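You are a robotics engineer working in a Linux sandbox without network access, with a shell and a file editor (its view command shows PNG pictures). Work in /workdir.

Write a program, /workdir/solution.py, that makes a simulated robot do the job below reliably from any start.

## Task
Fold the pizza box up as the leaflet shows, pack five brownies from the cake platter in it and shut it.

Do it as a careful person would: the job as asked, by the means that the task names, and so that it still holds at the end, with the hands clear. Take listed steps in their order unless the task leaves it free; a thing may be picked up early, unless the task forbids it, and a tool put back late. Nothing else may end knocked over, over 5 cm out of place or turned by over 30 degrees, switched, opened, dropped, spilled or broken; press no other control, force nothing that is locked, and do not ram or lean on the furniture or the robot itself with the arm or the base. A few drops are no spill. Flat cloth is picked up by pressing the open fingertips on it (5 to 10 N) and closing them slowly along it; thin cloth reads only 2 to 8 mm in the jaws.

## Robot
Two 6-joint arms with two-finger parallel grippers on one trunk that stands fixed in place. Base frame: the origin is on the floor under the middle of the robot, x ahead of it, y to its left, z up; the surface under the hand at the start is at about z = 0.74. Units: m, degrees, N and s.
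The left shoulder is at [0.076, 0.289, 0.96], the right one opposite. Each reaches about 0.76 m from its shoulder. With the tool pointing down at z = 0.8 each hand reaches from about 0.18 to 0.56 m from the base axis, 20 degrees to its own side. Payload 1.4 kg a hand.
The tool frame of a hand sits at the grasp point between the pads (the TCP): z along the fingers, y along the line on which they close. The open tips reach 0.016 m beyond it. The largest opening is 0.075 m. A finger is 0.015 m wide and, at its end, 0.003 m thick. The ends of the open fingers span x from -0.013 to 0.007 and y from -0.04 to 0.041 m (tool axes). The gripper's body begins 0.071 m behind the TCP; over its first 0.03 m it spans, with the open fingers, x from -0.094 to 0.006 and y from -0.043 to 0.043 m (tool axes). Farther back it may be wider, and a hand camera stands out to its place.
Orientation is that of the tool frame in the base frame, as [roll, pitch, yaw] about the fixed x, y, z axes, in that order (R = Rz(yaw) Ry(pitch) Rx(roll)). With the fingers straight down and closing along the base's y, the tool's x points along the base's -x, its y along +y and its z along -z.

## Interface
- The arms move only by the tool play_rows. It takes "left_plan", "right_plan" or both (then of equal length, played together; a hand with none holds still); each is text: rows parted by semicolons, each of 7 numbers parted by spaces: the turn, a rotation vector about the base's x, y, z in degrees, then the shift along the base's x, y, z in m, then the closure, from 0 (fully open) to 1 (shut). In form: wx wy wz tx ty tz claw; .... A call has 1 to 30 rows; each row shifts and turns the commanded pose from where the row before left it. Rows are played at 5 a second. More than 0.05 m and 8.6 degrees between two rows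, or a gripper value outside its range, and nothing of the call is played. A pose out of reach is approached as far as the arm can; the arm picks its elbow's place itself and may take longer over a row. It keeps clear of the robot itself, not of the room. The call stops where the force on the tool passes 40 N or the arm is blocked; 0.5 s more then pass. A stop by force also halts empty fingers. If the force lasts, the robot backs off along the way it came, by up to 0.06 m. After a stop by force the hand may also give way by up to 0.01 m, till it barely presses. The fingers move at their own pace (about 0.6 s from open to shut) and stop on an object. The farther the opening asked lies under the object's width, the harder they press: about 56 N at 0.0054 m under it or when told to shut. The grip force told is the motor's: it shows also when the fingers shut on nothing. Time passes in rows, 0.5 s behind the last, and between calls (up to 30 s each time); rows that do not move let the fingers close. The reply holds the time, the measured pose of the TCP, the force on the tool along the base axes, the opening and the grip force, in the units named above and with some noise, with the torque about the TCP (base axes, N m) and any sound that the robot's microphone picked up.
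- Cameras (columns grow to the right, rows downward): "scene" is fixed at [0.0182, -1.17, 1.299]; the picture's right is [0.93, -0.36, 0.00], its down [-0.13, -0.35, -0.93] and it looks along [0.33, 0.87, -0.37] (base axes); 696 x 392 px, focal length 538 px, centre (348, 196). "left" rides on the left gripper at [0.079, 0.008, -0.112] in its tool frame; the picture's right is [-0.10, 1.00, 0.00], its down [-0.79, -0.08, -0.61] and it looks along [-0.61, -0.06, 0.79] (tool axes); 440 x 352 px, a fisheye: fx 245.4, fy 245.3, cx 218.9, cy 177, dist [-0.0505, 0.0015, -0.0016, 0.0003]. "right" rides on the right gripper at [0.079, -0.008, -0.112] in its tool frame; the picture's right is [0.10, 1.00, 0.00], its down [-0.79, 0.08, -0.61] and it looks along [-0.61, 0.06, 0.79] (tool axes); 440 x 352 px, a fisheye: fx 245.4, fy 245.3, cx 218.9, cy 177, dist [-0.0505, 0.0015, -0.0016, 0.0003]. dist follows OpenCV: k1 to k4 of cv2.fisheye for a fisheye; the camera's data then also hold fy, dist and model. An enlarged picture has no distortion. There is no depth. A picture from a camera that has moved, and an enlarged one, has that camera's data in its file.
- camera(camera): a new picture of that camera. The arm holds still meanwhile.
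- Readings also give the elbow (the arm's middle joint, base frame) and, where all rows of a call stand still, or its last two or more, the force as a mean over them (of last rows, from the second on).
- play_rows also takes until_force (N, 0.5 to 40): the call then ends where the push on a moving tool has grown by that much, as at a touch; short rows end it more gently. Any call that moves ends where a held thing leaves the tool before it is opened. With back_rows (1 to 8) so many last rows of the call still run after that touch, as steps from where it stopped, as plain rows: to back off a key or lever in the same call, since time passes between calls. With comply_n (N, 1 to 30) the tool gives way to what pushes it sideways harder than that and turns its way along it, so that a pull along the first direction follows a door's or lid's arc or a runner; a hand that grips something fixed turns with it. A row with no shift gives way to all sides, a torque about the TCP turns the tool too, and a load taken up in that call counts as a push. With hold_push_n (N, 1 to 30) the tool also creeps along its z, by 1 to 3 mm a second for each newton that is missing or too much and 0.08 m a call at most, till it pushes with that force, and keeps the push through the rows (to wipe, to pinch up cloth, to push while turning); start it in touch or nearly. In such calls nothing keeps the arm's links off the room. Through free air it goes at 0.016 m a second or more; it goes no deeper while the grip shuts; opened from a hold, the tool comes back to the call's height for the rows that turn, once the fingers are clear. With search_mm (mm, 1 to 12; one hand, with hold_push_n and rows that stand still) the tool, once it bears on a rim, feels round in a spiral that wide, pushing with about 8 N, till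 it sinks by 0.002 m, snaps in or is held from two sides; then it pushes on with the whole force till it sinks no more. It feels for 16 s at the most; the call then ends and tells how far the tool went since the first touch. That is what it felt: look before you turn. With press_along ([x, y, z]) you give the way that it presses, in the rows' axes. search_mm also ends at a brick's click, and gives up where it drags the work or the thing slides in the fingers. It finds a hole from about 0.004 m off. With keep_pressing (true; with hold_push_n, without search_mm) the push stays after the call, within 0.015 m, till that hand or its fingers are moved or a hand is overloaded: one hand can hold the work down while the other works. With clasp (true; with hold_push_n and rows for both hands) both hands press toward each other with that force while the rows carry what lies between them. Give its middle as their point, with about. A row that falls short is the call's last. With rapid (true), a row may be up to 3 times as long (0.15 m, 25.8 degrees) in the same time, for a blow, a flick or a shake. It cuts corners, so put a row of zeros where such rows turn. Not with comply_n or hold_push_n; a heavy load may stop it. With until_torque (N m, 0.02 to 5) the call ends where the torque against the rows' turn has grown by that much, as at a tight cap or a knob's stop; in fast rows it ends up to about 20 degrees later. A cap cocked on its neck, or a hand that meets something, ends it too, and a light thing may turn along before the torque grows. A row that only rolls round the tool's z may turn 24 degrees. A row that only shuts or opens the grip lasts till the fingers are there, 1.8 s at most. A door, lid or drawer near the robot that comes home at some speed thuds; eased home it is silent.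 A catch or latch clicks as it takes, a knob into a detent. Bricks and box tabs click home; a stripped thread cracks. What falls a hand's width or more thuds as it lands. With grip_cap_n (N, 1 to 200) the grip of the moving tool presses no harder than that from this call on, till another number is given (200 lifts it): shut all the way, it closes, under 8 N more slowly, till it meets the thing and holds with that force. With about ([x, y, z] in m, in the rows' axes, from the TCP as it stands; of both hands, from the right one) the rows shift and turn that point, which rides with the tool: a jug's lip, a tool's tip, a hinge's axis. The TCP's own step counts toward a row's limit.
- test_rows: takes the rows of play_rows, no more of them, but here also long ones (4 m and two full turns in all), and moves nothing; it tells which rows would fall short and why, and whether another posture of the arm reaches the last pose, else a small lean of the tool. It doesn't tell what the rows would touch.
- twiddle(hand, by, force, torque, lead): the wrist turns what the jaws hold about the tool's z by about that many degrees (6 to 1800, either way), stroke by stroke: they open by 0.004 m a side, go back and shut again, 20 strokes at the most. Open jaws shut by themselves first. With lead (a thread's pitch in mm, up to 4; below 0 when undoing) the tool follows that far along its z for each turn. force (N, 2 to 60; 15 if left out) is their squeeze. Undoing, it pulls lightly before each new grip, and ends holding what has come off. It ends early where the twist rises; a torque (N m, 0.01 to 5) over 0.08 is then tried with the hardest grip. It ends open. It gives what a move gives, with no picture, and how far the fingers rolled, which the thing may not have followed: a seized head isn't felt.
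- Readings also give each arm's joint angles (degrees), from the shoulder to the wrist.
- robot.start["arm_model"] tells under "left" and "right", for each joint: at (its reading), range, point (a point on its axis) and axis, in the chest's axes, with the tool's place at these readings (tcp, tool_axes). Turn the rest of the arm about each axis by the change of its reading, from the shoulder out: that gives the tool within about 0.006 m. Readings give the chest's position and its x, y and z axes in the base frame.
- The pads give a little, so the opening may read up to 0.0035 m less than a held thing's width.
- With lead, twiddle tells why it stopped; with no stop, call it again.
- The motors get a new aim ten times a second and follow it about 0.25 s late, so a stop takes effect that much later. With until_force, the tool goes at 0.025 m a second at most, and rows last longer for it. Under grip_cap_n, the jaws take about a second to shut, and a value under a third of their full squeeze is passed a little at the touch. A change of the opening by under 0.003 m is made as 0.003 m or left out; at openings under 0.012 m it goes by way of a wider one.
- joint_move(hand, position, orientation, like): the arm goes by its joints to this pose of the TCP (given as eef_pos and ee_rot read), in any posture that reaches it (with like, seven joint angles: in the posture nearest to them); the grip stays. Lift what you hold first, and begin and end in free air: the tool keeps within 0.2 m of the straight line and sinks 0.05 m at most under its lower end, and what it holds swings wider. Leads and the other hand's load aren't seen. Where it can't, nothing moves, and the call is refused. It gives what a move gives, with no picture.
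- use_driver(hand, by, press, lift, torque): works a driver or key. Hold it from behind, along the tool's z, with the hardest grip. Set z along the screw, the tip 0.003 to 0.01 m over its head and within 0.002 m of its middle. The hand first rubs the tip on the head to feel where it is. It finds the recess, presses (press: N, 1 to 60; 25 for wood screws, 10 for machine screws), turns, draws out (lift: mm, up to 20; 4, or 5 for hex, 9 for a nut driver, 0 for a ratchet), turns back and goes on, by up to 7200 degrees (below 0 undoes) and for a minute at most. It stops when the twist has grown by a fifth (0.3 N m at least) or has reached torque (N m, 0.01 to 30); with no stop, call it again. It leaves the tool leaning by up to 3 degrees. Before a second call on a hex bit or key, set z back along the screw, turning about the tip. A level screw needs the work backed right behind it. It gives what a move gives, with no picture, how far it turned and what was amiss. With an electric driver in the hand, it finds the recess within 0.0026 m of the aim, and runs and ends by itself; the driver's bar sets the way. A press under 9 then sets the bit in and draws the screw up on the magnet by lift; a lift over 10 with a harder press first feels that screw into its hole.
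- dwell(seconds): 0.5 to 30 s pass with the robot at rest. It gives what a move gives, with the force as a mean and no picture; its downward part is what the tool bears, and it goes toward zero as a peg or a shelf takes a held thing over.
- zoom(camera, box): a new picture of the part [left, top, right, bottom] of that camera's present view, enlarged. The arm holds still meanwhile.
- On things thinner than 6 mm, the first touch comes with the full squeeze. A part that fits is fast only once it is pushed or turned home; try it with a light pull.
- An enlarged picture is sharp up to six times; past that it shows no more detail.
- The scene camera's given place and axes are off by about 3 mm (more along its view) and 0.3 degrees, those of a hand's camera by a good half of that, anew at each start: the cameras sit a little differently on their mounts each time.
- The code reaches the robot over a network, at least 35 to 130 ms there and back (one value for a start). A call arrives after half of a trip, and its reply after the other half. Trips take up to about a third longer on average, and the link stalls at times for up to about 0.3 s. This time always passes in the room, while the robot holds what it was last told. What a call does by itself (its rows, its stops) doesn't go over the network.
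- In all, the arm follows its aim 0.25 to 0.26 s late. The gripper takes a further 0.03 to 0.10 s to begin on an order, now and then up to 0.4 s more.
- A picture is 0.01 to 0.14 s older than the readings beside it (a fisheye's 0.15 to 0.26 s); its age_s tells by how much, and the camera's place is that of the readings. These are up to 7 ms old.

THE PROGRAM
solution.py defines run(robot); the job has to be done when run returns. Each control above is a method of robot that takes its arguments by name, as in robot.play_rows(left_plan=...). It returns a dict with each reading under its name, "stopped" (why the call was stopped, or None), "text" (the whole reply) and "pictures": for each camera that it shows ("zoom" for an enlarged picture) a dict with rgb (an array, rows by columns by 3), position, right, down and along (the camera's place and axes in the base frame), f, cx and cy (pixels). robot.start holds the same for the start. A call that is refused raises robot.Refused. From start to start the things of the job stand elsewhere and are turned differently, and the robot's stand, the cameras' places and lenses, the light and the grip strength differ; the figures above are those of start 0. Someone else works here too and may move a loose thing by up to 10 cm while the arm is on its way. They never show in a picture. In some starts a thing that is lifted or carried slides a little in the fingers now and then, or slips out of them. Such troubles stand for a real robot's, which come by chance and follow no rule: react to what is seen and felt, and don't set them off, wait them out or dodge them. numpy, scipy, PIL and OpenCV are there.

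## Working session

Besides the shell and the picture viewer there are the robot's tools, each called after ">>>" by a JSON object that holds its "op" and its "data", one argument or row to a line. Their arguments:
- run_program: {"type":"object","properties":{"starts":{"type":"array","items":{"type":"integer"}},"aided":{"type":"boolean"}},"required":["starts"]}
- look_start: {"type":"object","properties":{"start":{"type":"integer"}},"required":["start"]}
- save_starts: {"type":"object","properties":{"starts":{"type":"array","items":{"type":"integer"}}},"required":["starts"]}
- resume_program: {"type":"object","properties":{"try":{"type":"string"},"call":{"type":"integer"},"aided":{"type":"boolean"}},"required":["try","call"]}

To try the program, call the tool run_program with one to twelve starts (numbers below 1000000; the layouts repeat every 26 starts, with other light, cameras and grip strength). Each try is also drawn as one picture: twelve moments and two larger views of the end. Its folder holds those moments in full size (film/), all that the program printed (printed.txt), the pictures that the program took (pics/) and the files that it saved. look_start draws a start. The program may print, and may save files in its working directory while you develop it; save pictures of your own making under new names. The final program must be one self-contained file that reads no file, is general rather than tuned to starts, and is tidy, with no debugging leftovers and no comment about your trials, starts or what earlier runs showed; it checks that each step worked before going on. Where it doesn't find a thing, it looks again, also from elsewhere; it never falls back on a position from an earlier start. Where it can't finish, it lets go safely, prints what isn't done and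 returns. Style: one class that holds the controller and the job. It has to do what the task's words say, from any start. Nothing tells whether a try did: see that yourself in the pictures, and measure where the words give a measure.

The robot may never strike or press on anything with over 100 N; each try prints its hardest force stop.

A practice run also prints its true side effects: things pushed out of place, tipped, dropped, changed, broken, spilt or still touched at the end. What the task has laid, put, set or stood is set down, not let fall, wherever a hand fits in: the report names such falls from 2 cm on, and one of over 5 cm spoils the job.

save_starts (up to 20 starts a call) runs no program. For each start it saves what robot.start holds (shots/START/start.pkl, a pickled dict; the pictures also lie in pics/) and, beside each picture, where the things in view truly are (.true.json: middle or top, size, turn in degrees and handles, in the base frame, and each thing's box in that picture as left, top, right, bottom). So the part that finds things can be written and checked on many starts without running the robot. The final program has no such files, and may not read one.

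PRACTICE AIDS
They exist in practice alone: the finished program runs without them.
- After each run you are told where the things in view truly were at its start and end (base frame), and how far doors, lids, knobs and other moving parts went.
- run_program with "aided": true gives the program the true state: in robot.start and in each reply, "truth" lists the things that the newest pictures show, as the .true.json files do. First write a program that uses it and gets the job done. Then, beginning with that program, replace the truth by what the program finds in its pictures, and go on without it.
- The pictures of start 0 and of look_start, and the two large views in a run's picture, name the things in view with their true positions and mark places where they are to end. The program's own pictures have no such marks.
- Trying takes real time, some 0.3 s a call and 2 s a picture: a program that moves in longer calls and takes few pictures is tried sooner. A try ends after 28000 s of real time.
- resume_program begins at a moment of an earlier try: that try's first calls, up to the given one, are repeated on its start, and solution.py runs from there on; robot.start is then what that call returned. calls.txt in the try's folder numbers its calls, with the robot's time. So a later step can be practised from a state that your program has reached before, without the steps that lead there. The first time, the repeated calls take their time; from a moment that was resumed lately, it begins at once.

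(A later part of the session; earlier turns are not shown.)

```bash
cd /workdir; cat dev/lg.sh; echo; cat dev/ev.py | head -40; grep -n "^COME\|^HOOK\|^DUCK\|^RAISE\|^SHIFT\|^OVER\|^PRESS\|^HOLD\|^EASE\|^FOLD\|^DESCEND" -A2 src/a_head.py; W=170 dev/lg.sh 068 13 205 330 | head -120
```

```text
#!/bin/bash
# lg.sh RUN START FROM TO [regex]: compact log
awk -v a=$3 -v b=$4 '/^#[0-9]+ /{n=substr($1,2)+0} n>=a&&n<=b' /workdir/runs/$1_start$2/log.txt | grep -E "${5:-.}" | sed -E 's/ g[0-9]{2} / /g; s/ g0 / /g; s/ w0.0//g; s/ w7[45]\.[0-9]//g; s/(left|right) hand out of reach.*(would meet the|joint) ([a-z0-9]+).*short by ([0-9.]+) m.*/OOR \3 \4/; s/ t[0-9]+ / /; s/:[0-9]+//; s/ cpu.*//; s/[a-zA-Z]+~-?[01]\(-?[012]\)±[0-9]+ ?//g; s/ +/ /g' | cut -c1-${W:-150}

# ev.py RUN START FROM TO: only the events
import sys,re
run,start,a,b=sys.argv[1],sys.argv[2],int(sys.argv[3]),int(sys.argv[4]); n=0; out=[]; last=None; plan=None
for l in open('/tmp/rep/start%s/log.txt'%start if run=='rep' else '/workdir/runs/%s_start%s/log.txt'%(run,start)):
    m=re.match(r'#(\d+) t\d+ (\w+):\d+(.*)',l)
    if m: n=int(m.group(1))
    if not a<=n<=b: continue
    if l.startswith('PLAN'): plan=re.sub(r'\s+',' ',re.sub(r' cpu.*|place-|\.(?=[ \]])','',l)).strip().replace('[ ','[').replace('-0]','0]'); continue
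    if plan: out.append('\n'+plan[5:]+' :'); plan=None
    if not m:
        if l.startswith(('MISS','GIVE')): out.append(l.strip().replace(' ',''))
        elif l.startswith('MARK'): out.append('\n'+l.strip())
        continue
    ev=re.split(r'\||SEE',m.group(3))[0].strip(); x=''
    if 'FAIL' in l: x+=' FAIL'
    if 'passed its limit' in l or 'measured one' in l: x+=' STOP'
    o=re.search(r'(left|right) hand out of reach.*(would meet the|joint) ([a-z0-9]+)',l)
    if o: x+=' OOR'+o.group(1)[0]+o.group(3)[:3]
    elif 'out of reach' in l: x+=' OOR'
    if 'lick' in l: x+=' click'
    if ev or x:
        ev=re.sub(r'\.0\b','',ev)
        out.append('%s%d %s%s;'%(m.group(2)[:5] if m.group(2)!=last else '',n,ev,x)); last=m.group(2)
print(' '.join(out))
221:COME = (222, 60, 40, 0), (220, 10, 40, 0)
222:HOOK = ((218, 3, 40, 0), (218, 3, 40, 0, 0, -2), (217, 3, 40, 0, 0, -2), (214, 3, 40, 0, 1, -1), (198, 5, 40, 0, 2.5),
223-        (187, 24, 20, 0, 2.5), (172, 40, -3, 0, 2, -0.5), (154, 54, -15, 0, 2, -0.5), (135, 62, -20, 0, 2, -1),
224-        (118, 65, -20, 0, 2, -1.3))
225:DUCK = (125, 85, -15, 0), (175, 85, 0, 0), (215, 50, 25, 0), (205, 10, 45, 0), (170, 6, 45, 0)
226:RAISE = ((146, 5, 45, 0), (140, 13, 45, 0, 0.3, 0.9), (133, 26, 45, 0, 2.6, 3), (122, 36, 45, 0, 3.5, 2),
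227-         (107, 41, 45, 0, 4, 0.3))
228:SHIFT = (152, 40, 45, 0), (160, 64, 45, 40)
229:OVER = (135, 68, 45, 55, 1), (108, 76, 45, 55, 2), (82, 76, 45, 55, 2.5, -0.2)
230:PRESS = (75, 54, 25, 55, -2, -17),
231:HOLD = (107, 36, 25, 42, 0, -17, 1), (103, 36, 25, 42, 9, -9, 1)
232:EASE = (103, 36, 45, 42, 9, -3.5, 1),
233:FOLD = (103, 36, 25, 42, 9, -4, 1), (103, 29, -2, 34, 8, -9, 1)
234:DESCEND = (64, 19, 7, 28, -1.2, -2.6),
235-MOVED_BY = np.array([[hangs_on(name, hinge) for hinge in HINGES] for name in NAMES])
236-RIM_PANEL, RIM_POINT, RIM_ALONG, RIM_OUT = make_rim()
--
364:FOLDS = slice(45, 59)               # the hinges' angles
365-WOBBLE = slice(59, 65)              # what the arm's model misses in a single picture
366-TILT = 65                           # how far the box is tipped on its front edge
#205 pinch SEE l ok 0.82 122 est 388,-1,-1.2 WT~0(6)±2 IW~8(3)±2 fS~76(76)±2 fFE~-6(-3)±2 fBE~-2(-3)±3 nS~73(75)±1 nFE~-7(-2)±1 nBE~-3(-2)±1
MARK stage3 #205 nBE=-2 nS=75 nFE=-2 IW=3 WT=6 fFE=-3 fBE=-3 fS=76
PLAN arrange s10 - r far back ear 12
#206 park fW=1 |l -95,451,227 F0,-1,-1 
#207 arrange |r 135,-118,113 F-1,-1,0 
#208 arrange SEE r ok 0.90 117 est 386,-1,-1.4 WT~0(6)±2 IW~8(3)±3 fS~76(76)±1 fFE~-5(-3)±2 fBE~-1(-3)±1 nS~73(75)±1 nFE~-7(-2)±1 nBE~-3(-2)±1
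#209 brace |l -13,80,27 F-0,-1,1 
#210 brace |l -21,85,-7 F-1,0,18 
#211 brace SEE r ok 0.91 116 est 385,-2,-1.4 WT~0(6)±2 IW~8(3)±3 fS~76(76)±1 fFE~-4(-3)±2 fBE~-1(-3)±1 nS~73(75)±2 nFE~-7(-2)±1 nBE~-3(-2)±1
#212 fold_ear |r 135,-120,69 F1,0,1 
#213 fold_ear fBE=166 fS=65 |r 92,-52,40 F-3,-1,0 
#214 fold_ear fBE=86 |r 52,-110,121 F-1,-0,-1 
#215 fold_ear SEE r ok 0.88 142 est 387,-4,-1.8 WT~0(6)±2 IW~8(3)±4 fS~67(65)±2 fFE~-3(-3)±1 fBE~88(86)±1 nS~73(75)±2 nFE~-7(-2)±1 nBE~-3(-2)±1
PLAN arrange s12 - r near back ear 0
#216 arrange |r -144,-117,105 F2,0,-0 
#217 arrange SEE r ok 0.79 100 est 386,-4,-1.8 WT~1(6)±2 IW~11(3)±3 fS~67(65)±2 fFE~-3(-3)±1 fBE~88(86)±1 nS~73(75)±2 nFE~-7(-2)±1 nBE~-3(-2)±1
#218 fold_ear |r -146,-116,66 F0,-0,1 
#219 fold_ear |r -148,-119,62 F0,-0,0 
#220 fold_ear nBE=161 nS=68 |r -88,-49,39 F-0,0,1 
#221 fold_ear nBE=84 |r -50,-109,123 F-0,1,-0 
#222 fold_ear SEE r ok 0.88 243 est 385,-5,-1.7 WT~1(6)±2 IW~11(3)±2 fS~68(65)±2 fFE~-4(-3)±1 fBE~88(86)±2 nS~67(68)±1 nFE~-6(-2)±1 nBE~84(84)±3
#223 let_go |l -22,91,91 F-1,-0,0 
PLAN arrange s10 - l far front ear 12
#224 park |r -67,-444,228 F1,0,0 
#225 arrange |l 141,121,104 F-0,0,-1 
#226 arrange SEE l ok 0.83 70 est 382,-2,-0.8 WT~1(6)±2 IW~11(3)±3 fS~67(65)±1 fFE~-3(-3)±1 fBE~88(86)±2 nS~67(68)±2 nFE~-6(-2)±1 nBE~84(84)±4
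#227 brace |r -14,-73,28 F-0,-0,0 
#228 brace |r -14,-78,3 F-1,-0,20 
#229 brace SEE l ok 0.86 71 est 381,-3,-0.7 WT~1(6)±2 IW~11(3)±3 fS~66(66)±1 fFE~-3(-3)±1 fBE~88(86)±3 nS~67(68)±2 nFE~-6(-2)±1 nBE~84(84)±4
#230 fold_ear |l 142,121,53 F1,-0,-1 
#231 fold_ear |l 142,120,54 F1,-1,-1 
#232 fold_ear |l 141,121,60 F-0,-1,-0 
#233 fold_ear fFE=19 fS=76 |l 75,68,49 F0,1,0 
#234 fold_ear |l 66,136,123 F-0,-1,0 
#235 fold_ear SEE l ok 0.89 88 est 381,-2,-0.9 WT~1(6)±2 IW~10(3)±3 fS~72(76)±2 fFE~24(19)±2 fBE~89(86)±3 nS~67(68)±3 nFE~-6(-2)±1 nBE~84(84)±4
PLAN arrange s12 - l near front ear 0
#236 arrange |l -151,115,96 F0,-0,-0 
#237 arrange SEE l FAIL 0.51 30 anew est 381,-2,-0.9 WT~1(6)±2 IW~10(3)±3 fS~72(76)±2 fFE~24(19)±2 fBE~89(86)±3 nS~67(68)±3 nFE~-6(-2)±1 nBE~84(84)±4
#238 let_go |r -13,-76,105 F1,-0,-1 
#239 park |r -70,-446,226 F1,-1,-1 
#240 overhead |l -103,102,205 F-1,1,-0 
#241 arrange SEE l ok 0.89 193 est 384,-2,-1.2 WT~1(6)±2 IW~10(3)±3 fS~74(76)±1 fFE~24(19)±2 fBE~88(86)±3 nS~68(68)±1 nFE~-6(-2)±1 nBE~84(84)±4
#242 brace |r -14,-75,28 F1,-0,1 
#243 brace |r -17,-78,4 F-1,0,21 
#244 brace SEE l ok 0.82 172 est 385,-2,-1.3 WT~1(6)±2 IW~10(3)±3 fS~75(76)±1 fFE~24(19)±2 fBE~88(86)±4 nS~67(68)±1 nFE~-6(-2)±1 nBE~84(84)±5
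#245 fold_ear |l -155,118,57 F0,1,0 
#246 fold_ear |l -156,117,53 F-0,1,0 
#247 fold_ear nFE=25 nS=76 |l -69,73,46 F-1,1,0 
#248 fold_ear |l -63,133,125 F-1,-1,-0 
#249 fold_ear SEE l ok 0.77 143 est 386,-1,-1.1 WT~1(6)±2 IW~11(3)±4 fS~76(76)±2 fFE~23(19)±2 fBE~89(86)±4 nS~75(76)±1 nFE~25(25)±3 nBE~85(84)±5
PLAN arrange s10 - l far front ear 12
#250 arrange |l 123,131,110 F-1,0,-0 
#251 arrange SEE l ok 0.83 67 est 384,-1,-1.0 WT~1(6)±2 IW~11(3)±3 fS~77(76)±1 fFE~22(19)±1 fBE~90(86)±4 nS~75(76)±1 nFE~25(25)±3 nBE~85(84)±5
#252 fold_ear |l 123,131,70 F0,0,-0 
#253 fold_ear |l 121,132,66 F-0,0,1 
#254 fold_ear fFE=122 fS=72 |l 64,73,43 F-2,2,0 
#255 fold_ear fFE=62 |l 58,136,116 F-0,0,-0 
#256 fold_ear SEE l ok 0.92 95 est 384,-2,-0.7 WT~1(6)±2 IW~9(3)±3 fS~74(72)±1 fFE~65(62)±1 fBE~91(86)±4 nS~75(76)±2 nFE~25(25)±3 nBE~85(84)±6
PLAN arrange s12 - l near front ear 0
#257 arrange |l -132,136,106 F2,-1,-1 
#258 arrange SEE l ok 0.68 54 est 385,-2,-0.9 WT~1(6)±2 IW~9(3)±3 fS~74(72)±1 fFE~65(62)±1 fBE~92(86)±3 nS~75(76)±2 nFE~25(25)±3 nBE~80(84)±3
#259 fold_ear |l -133,134,65 F-1,-1,1 
#260 fold_ear |l -135,137,61 F-0,-0,1 
#261 fold_ear nFE=122 |l -61,74,42 F-1,2,0 
#262 fold_ear nFE=62 |l -58,133,119 F-1,1,0 
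#263 fold_ear SEE l ok 0.83 147 est 385,-2,-0.9 WT~1(6)±2 IW~11(3)±3 fS~74(72)±2 fFE~65(62)±2 fBE~93(86)±3 nS~74(76)±1 nFE~62(62)±3 nBE~80(84)±4
MARK stage4 #263 nBE=84 nS=76 nFE=62 IW=3 WT=6 fFE=62 fBE=86 fS=72
PLAN arrange s12 - l
#264 arrange |l -7,222,63 F0,-0,0 
#265 arrange SEE l ok 0.94 170 est 383,-1,-0.9 WT~1(6)±2 IW~8(3)±2 fS~75(72)±1 fFE~65(62)±2 fBE~92(86)±3 nS~75(76)±0 nFE~62(62)±3 nBE~80(84)±4
#266 roll |l -5,219,13 F-1,0,-0 
#267 roll |l -8,219,10 F-0,-0,1 
#268 stroke |l -5,105,61 F-1,2,0 
#269 stroke |l -4,171,11 F1,-1,0 
#270 stroke |l -9,95,52 F0,0,-1 
#271 stroke |l -9,159,67 w40.0 F-1,0,-1 
#272 stroke |l -8,76,82 w55.2 F1,1,-1 
#273 stroke WT=1 IW=2 |l -21,113,12 w54.8 F0,-0,3 
#274 stroke WT=5 |l -12,39,44 w42.0 F-0,0,-1 
#275 stroke |l -13,52,75 w42.0 F1,0,0 
#276 stroke |l 2,19,22 w33.0 F-1,1,0 
#277 stroke |l -11,73,11 w27.0 F0,-0,-1 
#278 roll |l -12,118,7 F1,0,-0 
MARK roll #278 nBE=84 nS=76 nFE=62 IW=3 WT=5 fFE=62 fBE=86 fS=72
#279 lock fFE=61 |l -64,93,23 w13.2 F-3,0,2 
#280 lock nFE=48 fS=76 |l -77,104,1 F5,0,11 
#281 lock |l -77,104,0 F8,0,16 
#282 lock |l -78,104,-0 F10,-1,20 
#283 lock nS=76 fFE=50 |l -59,90,21 w14.4 F0,0,0 
#284 lock fFE=48 |l -58,84,41 w27.2 F2,-1,-1 
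#285 fold_fron |l -29,85,100 w27.2 F1,0,-1 
#286 let_go |r -21,-77,103 F-0,-1,-0 
#287 park |r -75,-449,225 F1,0,-0 
#288 inspect |l -33,124,150 w73.2 F-0,0,-1 
#289 inspect SEE l ok 0.89 122 est 379,1,-1.1 WT~7(5)±3 IW~-3(3)±3 fS~76(76)±1 fFE~65(48)±3 fBE~92(86)±4 nS~75(76)±1 nFE~62(48)±4 nBE~80(83)±4
PLAN arrange s12 - l inner wall -0.022 [0. 0. 0.]
#290 arrange |l -19,139,92 w73.2 F1,-1,-0 
#291 arrange SEE l ok 0.88 129 est 381,0,-1.0 WT~3(5)±2 IW~-1(3)±2 fS~76(76)±1 fFE~65(48)±3 fBE~91(86)±3 nS~75(76)±1 nFE~62(48)±4 nBE~80(83)±4
#292 pinch |l -21,138,18 w73.2 F-0,1,0 
#293 pinch |l -23,141,15 w73.2 F-1,0,1 
#294 pinch |l -22,142,-2 w73.2 F1,0,13 
#295 pinch |l -20,143,-2 w73.6 g1 F2,-3,20 
#296 pinch B386,2,-1.0 IW=3 |l -22,150,-2 w59.0 F0,-0,20 
#297 pinch B387,0,-1.0 IW=27 WT=22 |l -23,153,2 w49.8 g3 F-1,7,19 
#298 pinch B387,-5,-1.0 IW=7 WT=5 |l -20,138,89 F1,0,-0 
#299 pinch SEE l ok 0.92 131 est 382,-4,-0.7 WT~2(5)±2 IW~8(7)±2 fS~77(76)±1 fFE~65(48)±3 fBE~90(86)±3 nS~75(76)±1 nFE~62(48)±4 nBE~80(83)±5
PLAN arrange s12 - l
#300 arrange |l -7,222,63 F-0,1,1 
#301 arrange SEE l ok 0.90 167 est 381,-4,-0.6 WT~2(5)±2 IW~11(7)±2 fS~78(76)±1 fFE~65(48)±3 fBE~89(86)±3 nS~75(76)±0 nFE~62(48)±4 nBE~80(83)±5
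#302 brace |r -16,-76,27 F1,1,0 
#303 brace |r -16,-77,3 F-0,0,21 
#304 brace SEE l ok 0.92 170 est 381,-5,-0.6 WT~2(5)±2 IW~11(7)±2 fS~78(76)±1 fFE~65(48)±4 fBE~88(86)±3 nS~75(76)±1 nFE~61(48)±4 nBE~80(83)±5
#305 roll |l -8,219,12 F-0,0,-0 
#306 roll |l -6,220,11 F-0,1,0 
#307 stroke IW=26 WT=74 FW=22 nFE=58 fFE=57 |l -12,126,65 F-2,4,0 
#308 stroke IW=10 WT=35 FW=6 |l -6,170,12 F0,0,-0 
#309 stroke WT=41 FW=83 nFE=93 fFE=92 nS=68 |l -3,103,54 F0,4,2 
#310 stroke WT=35 FW=39 nFE=62 fFE=65 |l -9,161,63 w40.2 F-0,-0,0 
#311 stroke WT=45 IW=13 FW=79 nFE=89 fFE=87 |l -8,80,79 w55.2 F2,2,0 
#312 stroke WT=57 IW=25 FW=85 nFE=113 fFE=108 nS=74 |l -7,64,61 w56.2 g5 F-0,-4,15 
```

```bash
cd /workdir; python3 dev/ev.py 068 13 190 206; echo; python3 dev/ev.py 068 13 312 345; echo ------18; python3 dev/ev.py 068 18 155 180;  python3 dev/ev.py 068 18 213 295; echo ------23; python3 dev/ev.py 068 23 105 129;  python3 dev/ev.py 068 23 177 260
```

```text
twist190 B390,4,-3 tilt5 fS=144 fFE=-13 fBE=-13; 191 B390,2,-1 tilt2 fS=92 fFE=-3 FW=2 fBE=-3 BW=-2; 
take_alon:945 s12 [376 0 0] l : relea192 B387,2,-1 fS=76 FW=1 BW=0; 
MARK stage2 #193 t315 nBE=-2 nS=75 nFE=-2 fFE=-3 fBE=-3 fS=76 
arrange:907 s12 - l inner wall -0.022 [0 0 0] : arran195  FAIL; pinch202 B387,3,-1; 203 B387,1,-1 IW=19 WT=25; 204 B387,0,-1 IW=3 WT=6; 
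MARK stage3 #205 t338 nBE=-2 nS=75 nFE=-2 IW=3 WT=6 fFE=-3 fBE=-3 fS=76 
arrange:907 s10 - r far back ear 12 : park206 fW=1;

strok312 WT=57 IW=25 FW=85 nFE=113 fFE=108 nS=74; 313 WT=59 IW=21 FW=94 nFE=126 fFE=121 nS=80; 314 B387,-6,-1 WT=45 IW=14 FW=93 nFE=105 fFE=103; 315 IW=53 WT=35; 316 WT=44 IW=55 FW=84 nFE=95 fFE=94 nS=82; 317 WT=53 IW=47 FW=91 nFE=96 fFE=96 nS=84; 318 WT=43 IW=35 nFE=95 fFE=94; recov320 B387,-7,-1 WT=53 IW=41 FW=90; strok321 IW=82 WT=44 FW=91 nFE=93; recov323 WT=47 IW=92 FW=88 nFE=89 fFE=89 nS=85; strok324 WT=53; roll325 IW=117 FW=90 WT=63 nS=88; 
MARK roll #325 t580 nBE=83 nS=88 nFE=90 IW=117 WT=63 FW=90 fFE=90 fBE=86 fS=76 lock326 B377,-4,4 IW=114 WT=60; 327 IW=117 WT=63; 328 IW=114 WT=66; recov330 IW=112 WT=68; lock331 IW=108 WT=66 nFE=91 fFE=90; 332 nFE=89 WT=51 IW=97 FW=88 fFE=89; fold_333 IW=68 WT=36 FW=52 nFE=77 nS=76 fFE=77; GIVEUPtworollsfailed 
MARK end #337 t604 nBE=83 nS=76 nFE=77 IW=68 WT=36 FW=52 fFE=77 fBE=86 fS=76
------18
twist155 B376,-8,-3 fFE=-5 fS=90 fBE=-5; 
take_alon:945 s11 [373 -3 -1] l : relea156 fS=81; 
MARK stage2 #157 t276 nFE=-3 nS=75 nBE=-4 fFE=-5 fS=81 fBE=-5 
arrange:907 s12 - l inner wall -0.022 [0 0 0] : pinch162 B376,-7,-3; 165 B375,-4,-3 WT=1; 166 B376,-7,-3 IW=31 WT=10; 167 B376,-9,-3 IW=10 WT=0; 
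arrange:907 s12 - l inner wall -0.022 [0 0 0] : 176 B376,-4,-3; 177 B376,-6,-3 IW=40 WT=12; 178 B376,-10,-3 IW=15 WT=0; 
MARK stage3 #179 t320 nFE=-3 nS=75 nBE=-4 IW=15 fFE=-5 fS=81 fBE=-5 
arrange:907 s10 - r far back ear 12 : park180 nW=1;

MARK stage4 #213 t379 nFE=66 nS=73 nBE=84 IW=15 fFE=66 fS=76 fBE=87 
arrange:907 s12 - l : strok217 FW=5 WT=-1 IW=39; 218 IW=41 WT=1 FW=8; 219 B376,-11,-3 IW=38 FW=89 nFE=91 fFE=90 nS=69; 220 FW=42 nFE=66 fFE=68; 221 WT=4 IW=49 FW=84 nFE=87 fFE=87; 222 WT=6 IW=67 FW=92 nFE=106 fFE=102 nS=71; 223 WT=8 FW=95 nFE=112 fFE=109 nS=73; 224 WT=4 IW=52 nFE=110 fFE=112; 225 IW=64 WT=11 FW=102 nFE=138 fFE=137 nS=70; 226 WT=10 IW=73 FW=95 nFE=132 fFE=130; 227 FW=100 nFE=140 fFE=142 nS=74; 228 WT=4 IW=48 FW=98 nFE=127 fFE=126; 229 WT=10 IW=72 FW=108 nFE=157 fFE=157 nS=65; 230 IW=155 WT=13 FW=28 nFE=93 fFE=93 nS=60; 231 IW=123 FW=66 WT=0 nFE=130 fFE=133; 232 B376,-12,-3 tilt3 FW=46 BW=3 nFE=102 fBE=88 fFE=104; recov234 B376,-12,-3 IW=140 FW=87 WT=4 BW=0 nFE=153 fBE=86 fFE=155 nS=61; strok235 IW=138 FW=90 nFE=155 fFE=157; 236 IW=147 FW=82 WT=5 nFE=147 fFE=149; roll237 B376,-12,-4 FW=87 IW=154 WT=25 nFE=104 fFE=104; 
MARK roll #237 t443 nFE=104 nS=61 FW=87 nBE=84 WT=25 IW=154 fFE=104 fS=76 fBE=86 lock238 nFE=128 WT=18 FW=83 fFE=129; 239 nFE=115 WT=22 FW=84 fFE=116; 240 nFE=113 fFE=114; 241 nFE=110 WT=23 fFE=112; 242 nFE=119 WT=21 FW=82 fFE=120; 243 nFE=121 WT=17 FW=74 fFE=122; fold_244 IW=93 WT=10 nFE=94 FW=53 fFE=93; let_g245 B376,-12,-3; park246 fS=66; 
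arrange:907 s12 - l : strok256 FW=54 nFE=95; 258 B376,-12,-4 WT=8 FW=90 IW=74 nFE=120 fFE=116 nS=65; 259 IW=75 FW=60 nFE=93 fFE=93; 260 FW=71; 261 IW=87 WT=9 FW=80 nFE=122 fFE=116 nS=70; 262 WT=8 IW=85 FW=94 nFE=142 fFE=130 nS=81; 263 B376,-13,-4 IW=83 nFE=130 nS=80; 264 IW=80 WT=10 FW=96 nFE=131; 265 WT=8 IW=96 FW=83 nFE=90 fFE=88 nS=81; recov267 WT=9 FW=90 nFE=93 fFE=93; strok268 IW=95 FW=91 fFE=94; 269 IW=93 nFE=95 fFE=95; 270 B376,-14,-4 IW=97 WT=8 nFE=97 fFE=98; 271 B376,-7,-3 FW=90 IW=116 WT=19 nFE=90 fFE=90 nS=84; 272 IW=114 FW=90 WT=13 nFE=91 fFE=91; 273 B376,-7,-3 tilt3 WT=11 IW=103 BW=3 nS=82; recov275 B376,-8,-3 IW=99 FW=88 BW=0 nFE=89 fFE=90; strok276 IW=109 WT=15 FW=91 nFE=91 fFE=91 nS=83; 277 WT=16 IW=115 FW=90 nFE=90 fFE=90 nS=84; roll278 WT=24 IW=120 nS=85; 279 WT=34 IW=125 nS=87; 
MARK roll #279 t539 nFE=90 nS=87 FW=90 nBE=84 WT=34 IW=125 fFE=90 fS=66 fBE=86 lock280 WT=36 IW=124; 281 B375,-8,-3 IW=123 WT=46; 282 IW=122 WT=48; 283 WT=49 nS=88; 284 IW=123 WT=46; 285 WT=30 IW=101 FW=86 nS=86; fold_286 IW=86 WT=26 nFE=85 FW=64 nS=84 fFE=87; park288 fS=84; GIVEUPtworollsfailed 
MARK end #290 t563 nFE=85 nS=84 FW=64 nBE=84 WT=26 IW=86 fFE=87 fS=84 fBE=86
------23
twist105 B379,1,1 tilt2 fS=91 fBE=-9 BW=2 fFE=-9; 
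take_alon:945 s12 [376 0 0] l : relea106 B377,1,1 fS=79 BW=-0; 
MARK stage2 #107 t200 nS=70 fFE=-9 fS=79 fBE=-9 
arrange:907 s12 - l inner wall -0.022 [0 0 0] : pinch115 B377,3,1; 116 WT=6 IW=-1; 
arrange:907 s12 - l inner wall -0.022 [0 0 0] : 125 B377,5,1; 126 IW=14 WT=33; 127 IW=-1 WT=11; 
MARK stage3 #128 t246 nS=70 WT=11 fFE=-9 fS=79 fBE=-9 
arrange:907 s10 - r far back ear 12 :

MARK stage4 #177 t333 nFE=64 nBE=87 nS=70 WT=11 fFE=68 fS=72 fBE=86 
arrange:907 s-23 - l : 
make_way:927 s12 - l near side 0 [-90 0 0] : grip_184 B462,-1,-1 nS=89; 185 B463,-1,-1 tilt1; 
take_alon:945 s10 [376 0 0] l : take_187 B389,-2,0; relea188 B388,-2,0 nS=72; 
arrange:907 s12 - l : strok197 WT=46; 198 IW=1 WT=48 FW=2; 199 B390,-13,0 WT=61 FW=73 nFE=84 fFE=83 nS=69; 200 WT=46 FW=33 nFE=64 fFE=68; 201 WT=65 IW=3 FW=69 nFE=85 fFE=81 nS=65; 202 WT=84 IW=9 FW=76 nFE=119 fFE=110 nS=76; 203 WT=78 IW=6 FW=92 nFE=131 fFE=119 nS=84; 204 WT=60 IW=4 FW=91 nFE=109 fFE=96 nS=77; 205 WT=64 IW=44 nFE=113 nS=92; 206 FW=89 WT=87 IW=76 nFE=90 fFE=90 nS=89; 207 B390,-11,0 IW=55 WT=72 FW=87 nS=87; recov209 WT=55 IW=44 FW=85 nS=83; strok210 WT=53; 211 B390,-12,0 IW=86 WT=41 FW=91 nFE=93 fFE=93 nS=84; 212 IW=93 WT=50 FW=88 nFE=89 fFE=89 nS=86; roll213 IW=114 FW=90 WT=66 nS=88; 
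MARK roll #213 t413 nFE=90 nBE=87 nS=88 FW=90 WT=66 IW=114 fFE=90 fS=72 fBE=86 lock214 B387,-11,1 IW=101 WT=72; recov218 IW=103; lock220 WT=67 IW=84 FW=88; fold_221 IW=58 WT=44 nFE=78 FW=51 nS=76 fFE=78; park223 fS=79; 
arrange:907 s12 - l : strok234 FW=54 nFE=82 nS=74; 235 FW=50 nFE=78; 236 WT=31 FW=88 IW=49 nFE=106 fFE=102; 237 WT=35 FW=51 nFE=73 fFE=76 nS=72; 238 IW=51 WT=37 FW=70 nFE=90 fFE=84 nS=70; 239 WT=45 FW=24 IW=62 nFE=73 fFE=68; 240 FW=65 WT=14 IW=52 nFE=78 fFE=80 nS=68; 241 B387,-11,1 tilt1 FW=48 WT=11 nFE=73 fFE=71; 242 B389,-13,0 FW=89 WT=-2 IW=66 nFE=98 fFE=95; 243 FW=70 WT=15 nFE=81 fFE=82; roll244 FW=61 WT=25 nFE=77 fFE=78 nS=69; 
MARK roll #244 t484 nFE=77 nBE=86 nS=69 FW=61 WT=25 IW=65 fFE=78 fS=79 fBE=86 recov246 B389,-14,0 IW=48 WT=18 FW=48 nFE=73 fFE=71 nS=68; fold_247 FW=45 fFE=69; park249 fS=71; GIVEUPtworollsfailed 
MARK end #251 t495 nFE=73 nBE=86 nS=68 FW=45 WT=18 IW=48 fFE=69 fS=71 fBE=86
```

```bash
cd /workdir; echo ------6; python3 dev/ev.py 068 6 90 145; python3 dev/ev.py 068 6 220 280; echo ------21; python3 dev/ev.py 068 21 80 139;  python3 dev/ev.py 068 21 172 235; echo ------2; python3 dev/ev.py 068 2 90 149;  python3 dev/ev.py 068 2 183 260
```

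```text
------6
pinch91 FW=-0; 94 B350,2,-7; 
arrange:907 s12 - l inner wall -0.022 [0 0 0] : 103 B350,4,-7; 
arrange:907 s12 - l inner wall -0.022 [0 0 0] : 112 B350,7,-7; 113 WT=1 IW=1; 
arrange:907 s12 - l inner wall -0.022 [0 0 0] : 122 B351,8,-7; 123 B351,9,-7; 
arrange:907 s12 - l inner wall -0.022 [0 0 0] : 131 B351,11,-7; 132 B351,8,-7 WT=6 IW=-1; 
arrange:907 s12 - l inner wall -0.022 [0 0 0] : 141 B351,9,-7; 
MARK stage3 #144 t263 nBE=-3 fBE=-5 nS=76 fS=76 WT=6 fFE=-3 nFE=-3 
arrange:907 s11 - r far back ear 0 :

MARK stage4 #220 t392 nBE=85 fBE=87 nS=75 fS=77 WT=6 fFE=69 nFE=66 
arrange:907 s12 - l : strok225 WT=42 IW=-0; 226 IW=2 WT=44; 227 B340,-1,-8 WT=39 FW=84 nFE=91 fFE=90 nS=68; 228 FW=40 nFE=66 fFE=69; 229 B340,-2,-8 WT=54 IW=3 FW=81 nFE=94 fFE=93; 230 WT=76 IW=9 FW=87 nFE=121 fFE=119 nS=80; 231 WT=79 FW=92 nFE=131 fFE=128 nS=86; 232 WT=62 IW=5 FW=91 nFE=103 fFE=92 nS=81; 233 WT=94 IW=28 nFE=93 nS=90; 234 WT=98 IW=44 nFE=91 fFE=91; roll235 IW=61 FW=90 nFE=90 fFE=90; 236 IW=62; 
MARK roll #236 t431 nBE=85 fBE=87 nS=90 fS=77 FW=89 WT=97 IW=62 fFE=90 nFE=90 fold_237 IW=32 WT=56 nFE=77 FW=51 nS=76 fFE=77; 
arrange:907 s12 - l : strok249 WT=59 FW=62 nFE=82 fFE=82 nS=74; 250 WT=56 FW=51 nFE=75 fFE=76; 251 WT=44 FW=86 IW=28 nFE=102 fFE=102 nS=73; 252 WT=45 FW=51 nFE=74 fFE=74; 253 IW=31 WT=53 FW=65 nFE=81 fFE=81 nS=71; 254 IW=41 WT=45 FW=83 nFE=109 fFE=109 nS=74; 255 WT=48 IW=35 FW=95 nFE=126 fFE=125 nS=80; 256 IW=31 nFE=121 fFE=118; 257 B340,-3,-8 IW=38 WT=45 nFE=124 fFE=120; 258 WT=52 IW=40 FW=88 nFE=119 fFE=115 nS=82; 259 WT=57 IW=38 FW=92 nFE=126 fFE=121 nS=86; 260 B339,-3,-8 WT=55 IW=32 FW=90 nFE=97 fFE=92 nS=83; recov262 B338,-4,-8 WT=78 IW=55 FW=88 nFE=91 fFE=91 nS=88; strok263 WT=81 IW=52 FW=91 nFE=93 fFE=93; 264 B338,-5,-8 IW=57 FW=89 WT=95 nFE=90 fFE=90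 nS=90; roll265 IW=65; 266 IW=68 WT=93; 
MARK roll #266 t498 nBE=85 fBE=87 nS=90 fS=77 FW=89 WT=93 IW=68 fFE=90 nFE=90 fold_267 IW=37 WT=56 nFE=78 FW=54 nS=76 fFE=78; GIVEUPtworollsfailed 
MARK end #271 t508 nBE=85 fBE=87 nS=76 fS=77 FW=54 WT=56 IW=37 fFE=78 nFE=78
------21
pinch83 B373,8,1; 
arrange:907 s12 - l inner wall -0.022 [0 0 0] : 93 B372,11,1; 94 B373,11,1; 
arrange:907 s12 - l inner wall -0.022 [0 0 0] : 103 B372,13,1; 104 B373,13,1; 
arrange:907 s12 - l inner wall -0.022 [0 0 0] : 115 B372,15,1; 116 B373,16,1; 
arrange:907 s12 - l inner wall -0.022 [0 0 0] : 124 B372,18,1; 125 B373,18,1 WT=2 IW=-1; 
arrange:907 s12 - l inner wall -0.022 [0 0 0] : 135 B373,21,1; 136 B373,18,1 IW=17 WT=25; 137 B373,18,0 IW=1 WT=6; 
MARK stage3 #138 t250 nBE=-4 nFE=-4 nS=76 WT=6 fFE=-4 fS=76 fBE=-4 
arrange:907 s10 - r far back ear 12 :

MARK stage4 #172 t309 nBE=83 nFE=65 nS=76 WT=6 fFE=67 fS=72 fBE=86 
arrange:907 s12 - l : strok177 IW=2 WT=45; 178 WT=43; 179 B375,12,0 WT=55 IW=4 FW=76 nFE=86 fFE=86 nS=69; 180 WT=43 FW=35 nFE=65 fFE=67; 181 WT=61 IW=6 FW=71 nFE=84 fFE=83; 182 WT=79 IW=12 FW=74 nFE=108 fFE=108 nS=76; 183 WT=73 IW=10 FW=92 nFE=122 fFE=122 nS=84; 184 WT=56 IW=6 FW=91 nFE=96 fFE=101; 185 WT=41 IW=65 nFE=101 fFE=99; 186 B375,15,0 FW=88 WT=68 IW=92 nFE=89 fFE=89 nS=87; 187 B375,16,0 IW=63 WT=62 FW=86 nS=86; 188 B375,15,0 tilt4 WT=54 IW=58 BW=4 nS=84; 189 B375,15,0 IW=91 WT=47 FW=91 BW=0 nFE=93 fFE=93; 190 FW=88 WT=59 nFE=89 fFE=89 nS=87; roll191 IW=112 FW=90 WT=68 nS=88; 
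MARK roll #191 t358 nBE=83 nFE=90 nS=88 FW=90 WT=68 IW=112 fFE=90 fS=72 fBE=86 lock192 B370,16,3 IW=102 WT=71; 193 IW=106 WT=70; 196 IW=97 FW=89 WT=72; 197 WT=57 IW=78 FW=86 nS=87; fold_198 IW=61 WT=43 nFE=77 FW=50 nS=77 fFE=77; park200 fS=77; 
arrange:907 s12 - l : strok211 FW=52 nFE=78 fFE=78; 212 FW=50 nFE=77 fFE=77; 213 WT=31 FW=85 IW=52 nFE=98 fFE=98 nS=76; 214 WT=33 FW=50 nFE=76 fFE=76; 215 WT=36 FW=66 nFE=81 fFE=81 nS=73; 216 WT=41 IW=62 FW=19 nFE=68 fFE=68; 217 FW=64 WT=15 IW=47 nFE=78 fFE=78 nS=69; 218 B370,16,3 tilt1 FW=49 WT=12 IW=42 BW=1 nFE=70 fFE=70; 219 B371,14,2 FW=88 WT=-2 IW=61 BW=0 nFE=94 fFE=93; 220 B372,14,2 FW=63 WT=21 IW=60 nFE=78 fFE=78; roll221 FW=54 WT=27 IW=44 nFE=73 fFE=73; 
MARK roll #221 t427 nBE=83 nFE=73 nS=69 FW=54 WT=27 IW=44 fFE=73 fS=77 fBE=86 fold_222 IW=50 WT=17 nFE=68 FW=46 fFE=68; park224 fS=69; GIVEUPtworollsfailed 
MARK end #226 t436 nBE=83 nFE=68 nS=69 FW=46 WT=17 IW=50 fFE=68 fS=69 fBE=86
------2
take_90 B365,3,0 tilt2; relea91 B365,3,0 nS=76 BW=-0; 
MARK stage2 #92 t149 nS=76 fS=76 fFE=-6 fBE=-6 
arrange:907 s12 - l inner wall -0.022 [0 0 0] : park93 fW=1; pinch97 FW=-0; 99 B365,4,0; 
arrange:907 s12 - l inner wall -0.022 [0 0 0] : 108 B365,6,0; 
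arrange:907 s12 - l inner wall -0.022 [0 0 0] : 118 B365,7,0; 
arrange:907 s12 - l inner wall -0.022 [0 0 0] : 127 B365,9,0; 
arrange:907 s12 - l inner wall -0.022 [0 0 0] : 136 B365,10,0; 
arrange:907 s12 - l inner wall -0.022 [0 0 0] : 145 B365,11,0; 
MARK stage3 #148 t266 nS=76 fS=76 fFE=-6 fBE=-6 
arrange:907 s10 - r far back ear 12 :

MARK stage4 #183 t325 nFE=66 nS=73 nBE=83 fS=66 fFE=66 fBE=88 
arrange:907 s12 - l inner wall -0.022 [0 0 0] : pinch191 B365,13,0; 192 B365,12,0 IW=30 WT=17; 193 IW=10 WT=2; 
arrange:907 s12 - l : strok201 FW=4 IW=45 WT=5; 202 IW=38; 203 WT=8 FW=76 nFE=84 fFE=83 nS=68; 204 FW=36 nFE=66 fFE=66; 205 WT=11 IW=49 FW=81 nFE=86 fFE=86; 206 IW=62 FW=96 nFE=115 fFE=118 nS=73; 207 WT=14 IW=63 nFE=118 fFE=120 nS=74; 208 B365,11,0 WT=10 IW=47 nFE=121 fFE=118; 209 WT=19 IW=75 FW=109 nFE=160 fFE=162 nS=62; 210 IW=154 FW=41 nFE=91 fBE=89 fFE=91 nS=61; 211 IW=116 FW=64 WT=9 nFE=131 fFE=133; 212 B366,11,0 tilt3 FW=45 WT=8 BW=3 nFE=101 fFE=102; 213 B366,10,0 IW=129 FW=86 WT=-1 BW=0 nFE=152 fBE=85 fFE=154; recov215 B366,10,0 tilt1 FW=78 IW=142 WT=11 nFE=145 fFE=147; roll217 B367,10,0 FW=86 IW=154 WT=26 nFE=103 fFE=103; 
MARK roll #217 t403 nFE=103 nS=61 FW=86 WT=26 IW=154 nBE=83 fS=66 fFE=103 fBE=85 lock218 B366,10,0 nFE=119 FW=80 WT=20 fFE=120; 219 B367,10,0 nFE=104 WT=24 fFE=110; recov221 nFE=98 WT=25 fFE=109; 223 B367,11,0 FW=81 fBE=86; 225 B366,11,0 nFE=112 FW=86 WT=24 fFE=113; lock226 nFE=114 FW=81 WT=22 fFE=115; 227 nFE=124 WT=18 IW=151 FW=73 fFE=125; fold_228 IW=91 WT=12 nFE=96 FW=54 fFE=94; 
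arrange:907 s12 - l : strok239 FW=58 nFE=100 fFE=98; 240 IW=90 nFE=99 fFE=96; 241 WT=9 FW=87 IW=74 nFE=117 fFE=115 nS=64; 242 IW=75 FW=61 nFE=91 fFE=91; 243 IW=77 FW=64; 244 WT=11 FW=23 IW=91 nFE=85 nS=66; 245 FW=64 WT=1 IW=66; 246 FW=49 WT=-2; 247 B367,11,-1 FW=89 WT=-4 IW=69 nFE=98 fFE=98; 248 FW=60 WT=4 IW=88 nFE=91 fFE=91; roll249 FW=51 IW=101; 
MARK roll #249 t472 nFE=90 nS=67 FW=51 WT=4 IW=101 nBE=83 fS=65 fFE=91 fBE=86 recov251 IW=75 WT=3 FW=49; park254 fS=66; GIVEUPtworollsfailed 
MARK end #256 t483 nFE=90 nS=67 FW=49 WT=3 IW=75 nBE=83 fS=66 fFE=91 fBE=86
```

```bash
cd /workdir; W=170 dev/lg.sh 068 21 182 198; echo; W=170 dev/lg.sh 068 6 230 237; ls runs | grep -E "^06[01]"; 
```

```text
#182 stroke WT=79 IW=12 FW=74 nFE=108 fFE=108 nS=76 |l -6,69,61 w55.9 g5 F0,-2,16 
#183 stroke WT=73 IW=10 FW=92 nFE=122 fFE=122 nS=84 |l -7,56,55 w43.0 g3 F0,8,8 
#184 stroke WT=56 IW=6 FW=91 nFE=96 fFE=101 |l -7,66,67 w42.8 g2 F0,3,1 
#185 stroke WT=41 IW=65 nFE=101 fFE=99 |l -7,60,46 w34.9 g3 F-2,10,17 
#186 stroke B375,15,0.0 FW=88 WT=68 IW=92 nFE=89 fFE=89 nS=87 |l -7,83,24 w56.1 g4 F2,-8,-2 
#187 stroke B375,16,0.0 IW=63 WT=62 FW=86 nS=86 |l -11,62,35 w42.6 g4 F-1,4,-2 
#188 stroke B375,15,0.0 tilt4 WT=54 IW=58 BW=4 nS=84 |l -11,69,59 w42.4 g3 F0,4,-1 
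#189 stroke B375,15,0.0 IW=91 WT=47 FW=91 BW=0 nFE=93 fFE=93 |l -10,65,24 w34.2 g6 F-1,8,7 
#190 stroke FW=88 WT=59 nFE=89 fFE=89 nS=87 |l -8,73,22 w28.3 g2 F1,-1,3 
#191 roll IW=112 FW=90 WT=68 nS=88 |l -10,92,17 w9.2 F-1,-5,4 
MARK roll #191 nBE=83 nFE=90 nS=88 FW=90 WT=68 IW=112 fFE=90 fS=72 fBE=86
#192 lock B370,16,3.0 IW=102 WT=71 |l -43,86,20 w13.2 g2 F2,-0,2 
#193 lock IW=106 WT=70 |l -46,87,16 w11.5 g7 F1,2,25 
#194 lock |l -47,87,13 w11.5 g7 F1,-1,28 
#195 lock |l -46,87,12 w11.5 g7 F5,-1,32 
#196 lock IW=97 FW=89 WT=72 |l -47,83,20 w16.4 g2 F1,-1,-0 
#197 lock WT=57 IW=78 FW=86 nS=87 |l -53,78,41 w25.6 g3 F2,-1,-0 
#198 fold_fron IW=61 WT=43 nFE=77 FW=50 nS=77 fFE=77 |l -29,87,98 w26.9 F0,-0,0 

#230 stroke WT=76 IW=9 FW=87 nFE=121 fFE=119 nS=80 |l -8,69,57 w55.6 g5 F-1,-3,15 
#231 stroke WT=79 FW=92 nFE=131 fFE=128 nS=86 |l -10,61,53 w42.1 g2 F-2,8,4 
#232 stroke WT=62 IW=5 FW=91 nFE=103 fFE=92 nS=81 |l -8,69,65 w42.4 g3 F1,5,2 
#233 stroke WT=94 IW=28 nFE=93 nS=90 |l -8,65,35 w35.1 F-1,9,12 
#234 stroke WT=98 IW=44 nFE=91 fFE=91 |l -6,73,28 w27.3 g2 F1,0,7 
#235 roll IW=61 FW=90 nFE=90 fFE=90 |l -7,83,26 w18.7 F-1,-2,8 
#236 roll IW=62 |l -6,84,25 w18.2 F0,-2,8 
MARK roll #236 nBE=85 fBE=87 nS=90 fS=77 FW=89 WT=97 IW=62 fFE=90 nFE=90
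#237 fold_fron IW=32 WT=56 nFE=77 FW=51 nS=76 fFE=77 |l -33,86,96 w27.0 F0,1,0 
060_start12
060_start13
060_start18
060_start19
060_start21
060_start23
060_start3
060_start5
060_start7
060_start8
061_start5
```

```bash
cd /workdir; for d in runs/061_*; do n=${d##*start}; echo == $n; W=170 dev/lg.sh 061 $n 0 999 | tail -22; done; grep -n "^HEEL\|^TIP\|^def attitude" -A3 src/a_head.py | head -20
```

```text
== 5
resumed at call 176 t 329.6 329.6
#177 steps B385,-1,0.0 IW=106 FW=89 WT=67 nBE=86 nFE=90 fFE=90 fBE=87 nS=88 |l -8,87,19 w13.5 g2 F0,0,-0 
#178 steps B383,0,1.0 WT=65 IW=107 |l -30,84,26 w13.0 g2 F2,-1,-0 
#180 steps |l -33,85,24 w13.0 g2 F2,-0,1 
corner [85.6 93.4 70.1] [0.0, -0.08, -0.01]
#181 steps IW=108 |l -36,84,21 w13.0 g2 F2,-1,2 
corner [83.1 93.6 65. ] [-0.01, -0.04, 0.01]
#182 steps |l -39,84,18 w13.0 g2 F2,-0,4 
corner [80.9 94. 60.4] [-0.04, -0.38, 0.08]
#184 steps IW=113 WT=67 |l -39,87,18 w9.2 g8 F3,-1,10 
corner [80.7 94.3 60.4] [0.1, -0.72, -0.09]
#185 steps IW=108 WT=72 |l -39,87,18 w9.5 g8 F1,-0,19 
corner [80.9 93.9 59.8] [0.07, -2.08, -0.04]
#186 steps IW=100 WT=80 |l -40,87,16 w9.5 g9 F5,-1,25 heard: click, click
corner [79.9 94.1 58.2] [0.16, -1.98, -0.2]
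#187 steps |l -49,84,23 w25.4 F1,0,-0 
MARK end #187 nBE=86 nFE=90 nS=89 FW=90 WT=80 IW=99 fFE=90 fS=72 fBE=87
25:TIP = np.array([-0.001, 0, 0.016])      # between the fingers' ends, in the tool frame
26:HEEL = np.array([-0.094, 0, -0.071])    # the corner of the gripper's body that is opposite to the camera
27-FINGER = np.array([[x, y, z] for z, xs, ys in ((0.018, (-0.012, 0.009), (-0.002, 0.005)), (-0.06, (-0.06, 0.009), (-0.002, 0.025)))
28-                   for x in xs for y in ys])          # the corners of a wedge that holds a finger
29-NONE = np.zeros(3)
--
74:def attitude(yaw=0, pitch=0, roll=0):
75-    """Tool pointing down. At yaw 0 it closes along Y, with its camera toward -X; pitch swings the tips to +X."""
76-    return turn(Z, yaw) @ turn(Y, -pitch) @ turn(X, roll) @ np.diag([-1.0, 1.0, -1.0])
77-
```

```bash
cd /workdir; ls runs | grep -E "^06[2-7]" | tr '\n' ' '; echo; for d in runs/062_*; do n=${d##*start}; echo == $n; awk '/MARK stage2/{f=1} /MARK stage3/{f=0} f' $d/log.txt | grep -E "pinch" | grep -v SEE | sed -E 's/ t[0-9]+ pinch:[0-9]+//; s/ +/ /g' | cut -c1-110 | tail -7; done
```

```text
062_start0 062_start13 062_start21 062_start23 062_start3 062_start5 062_start7 062_start8 064_start13 064_start18 064_start23 064_start5 064_start7 064_start8 065_start13 065_start18 065_start23 065_start7 066_start23 067_start23 
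== 0
== 13
== 21
== 23
== 3
== 5
== 7
== 8
```

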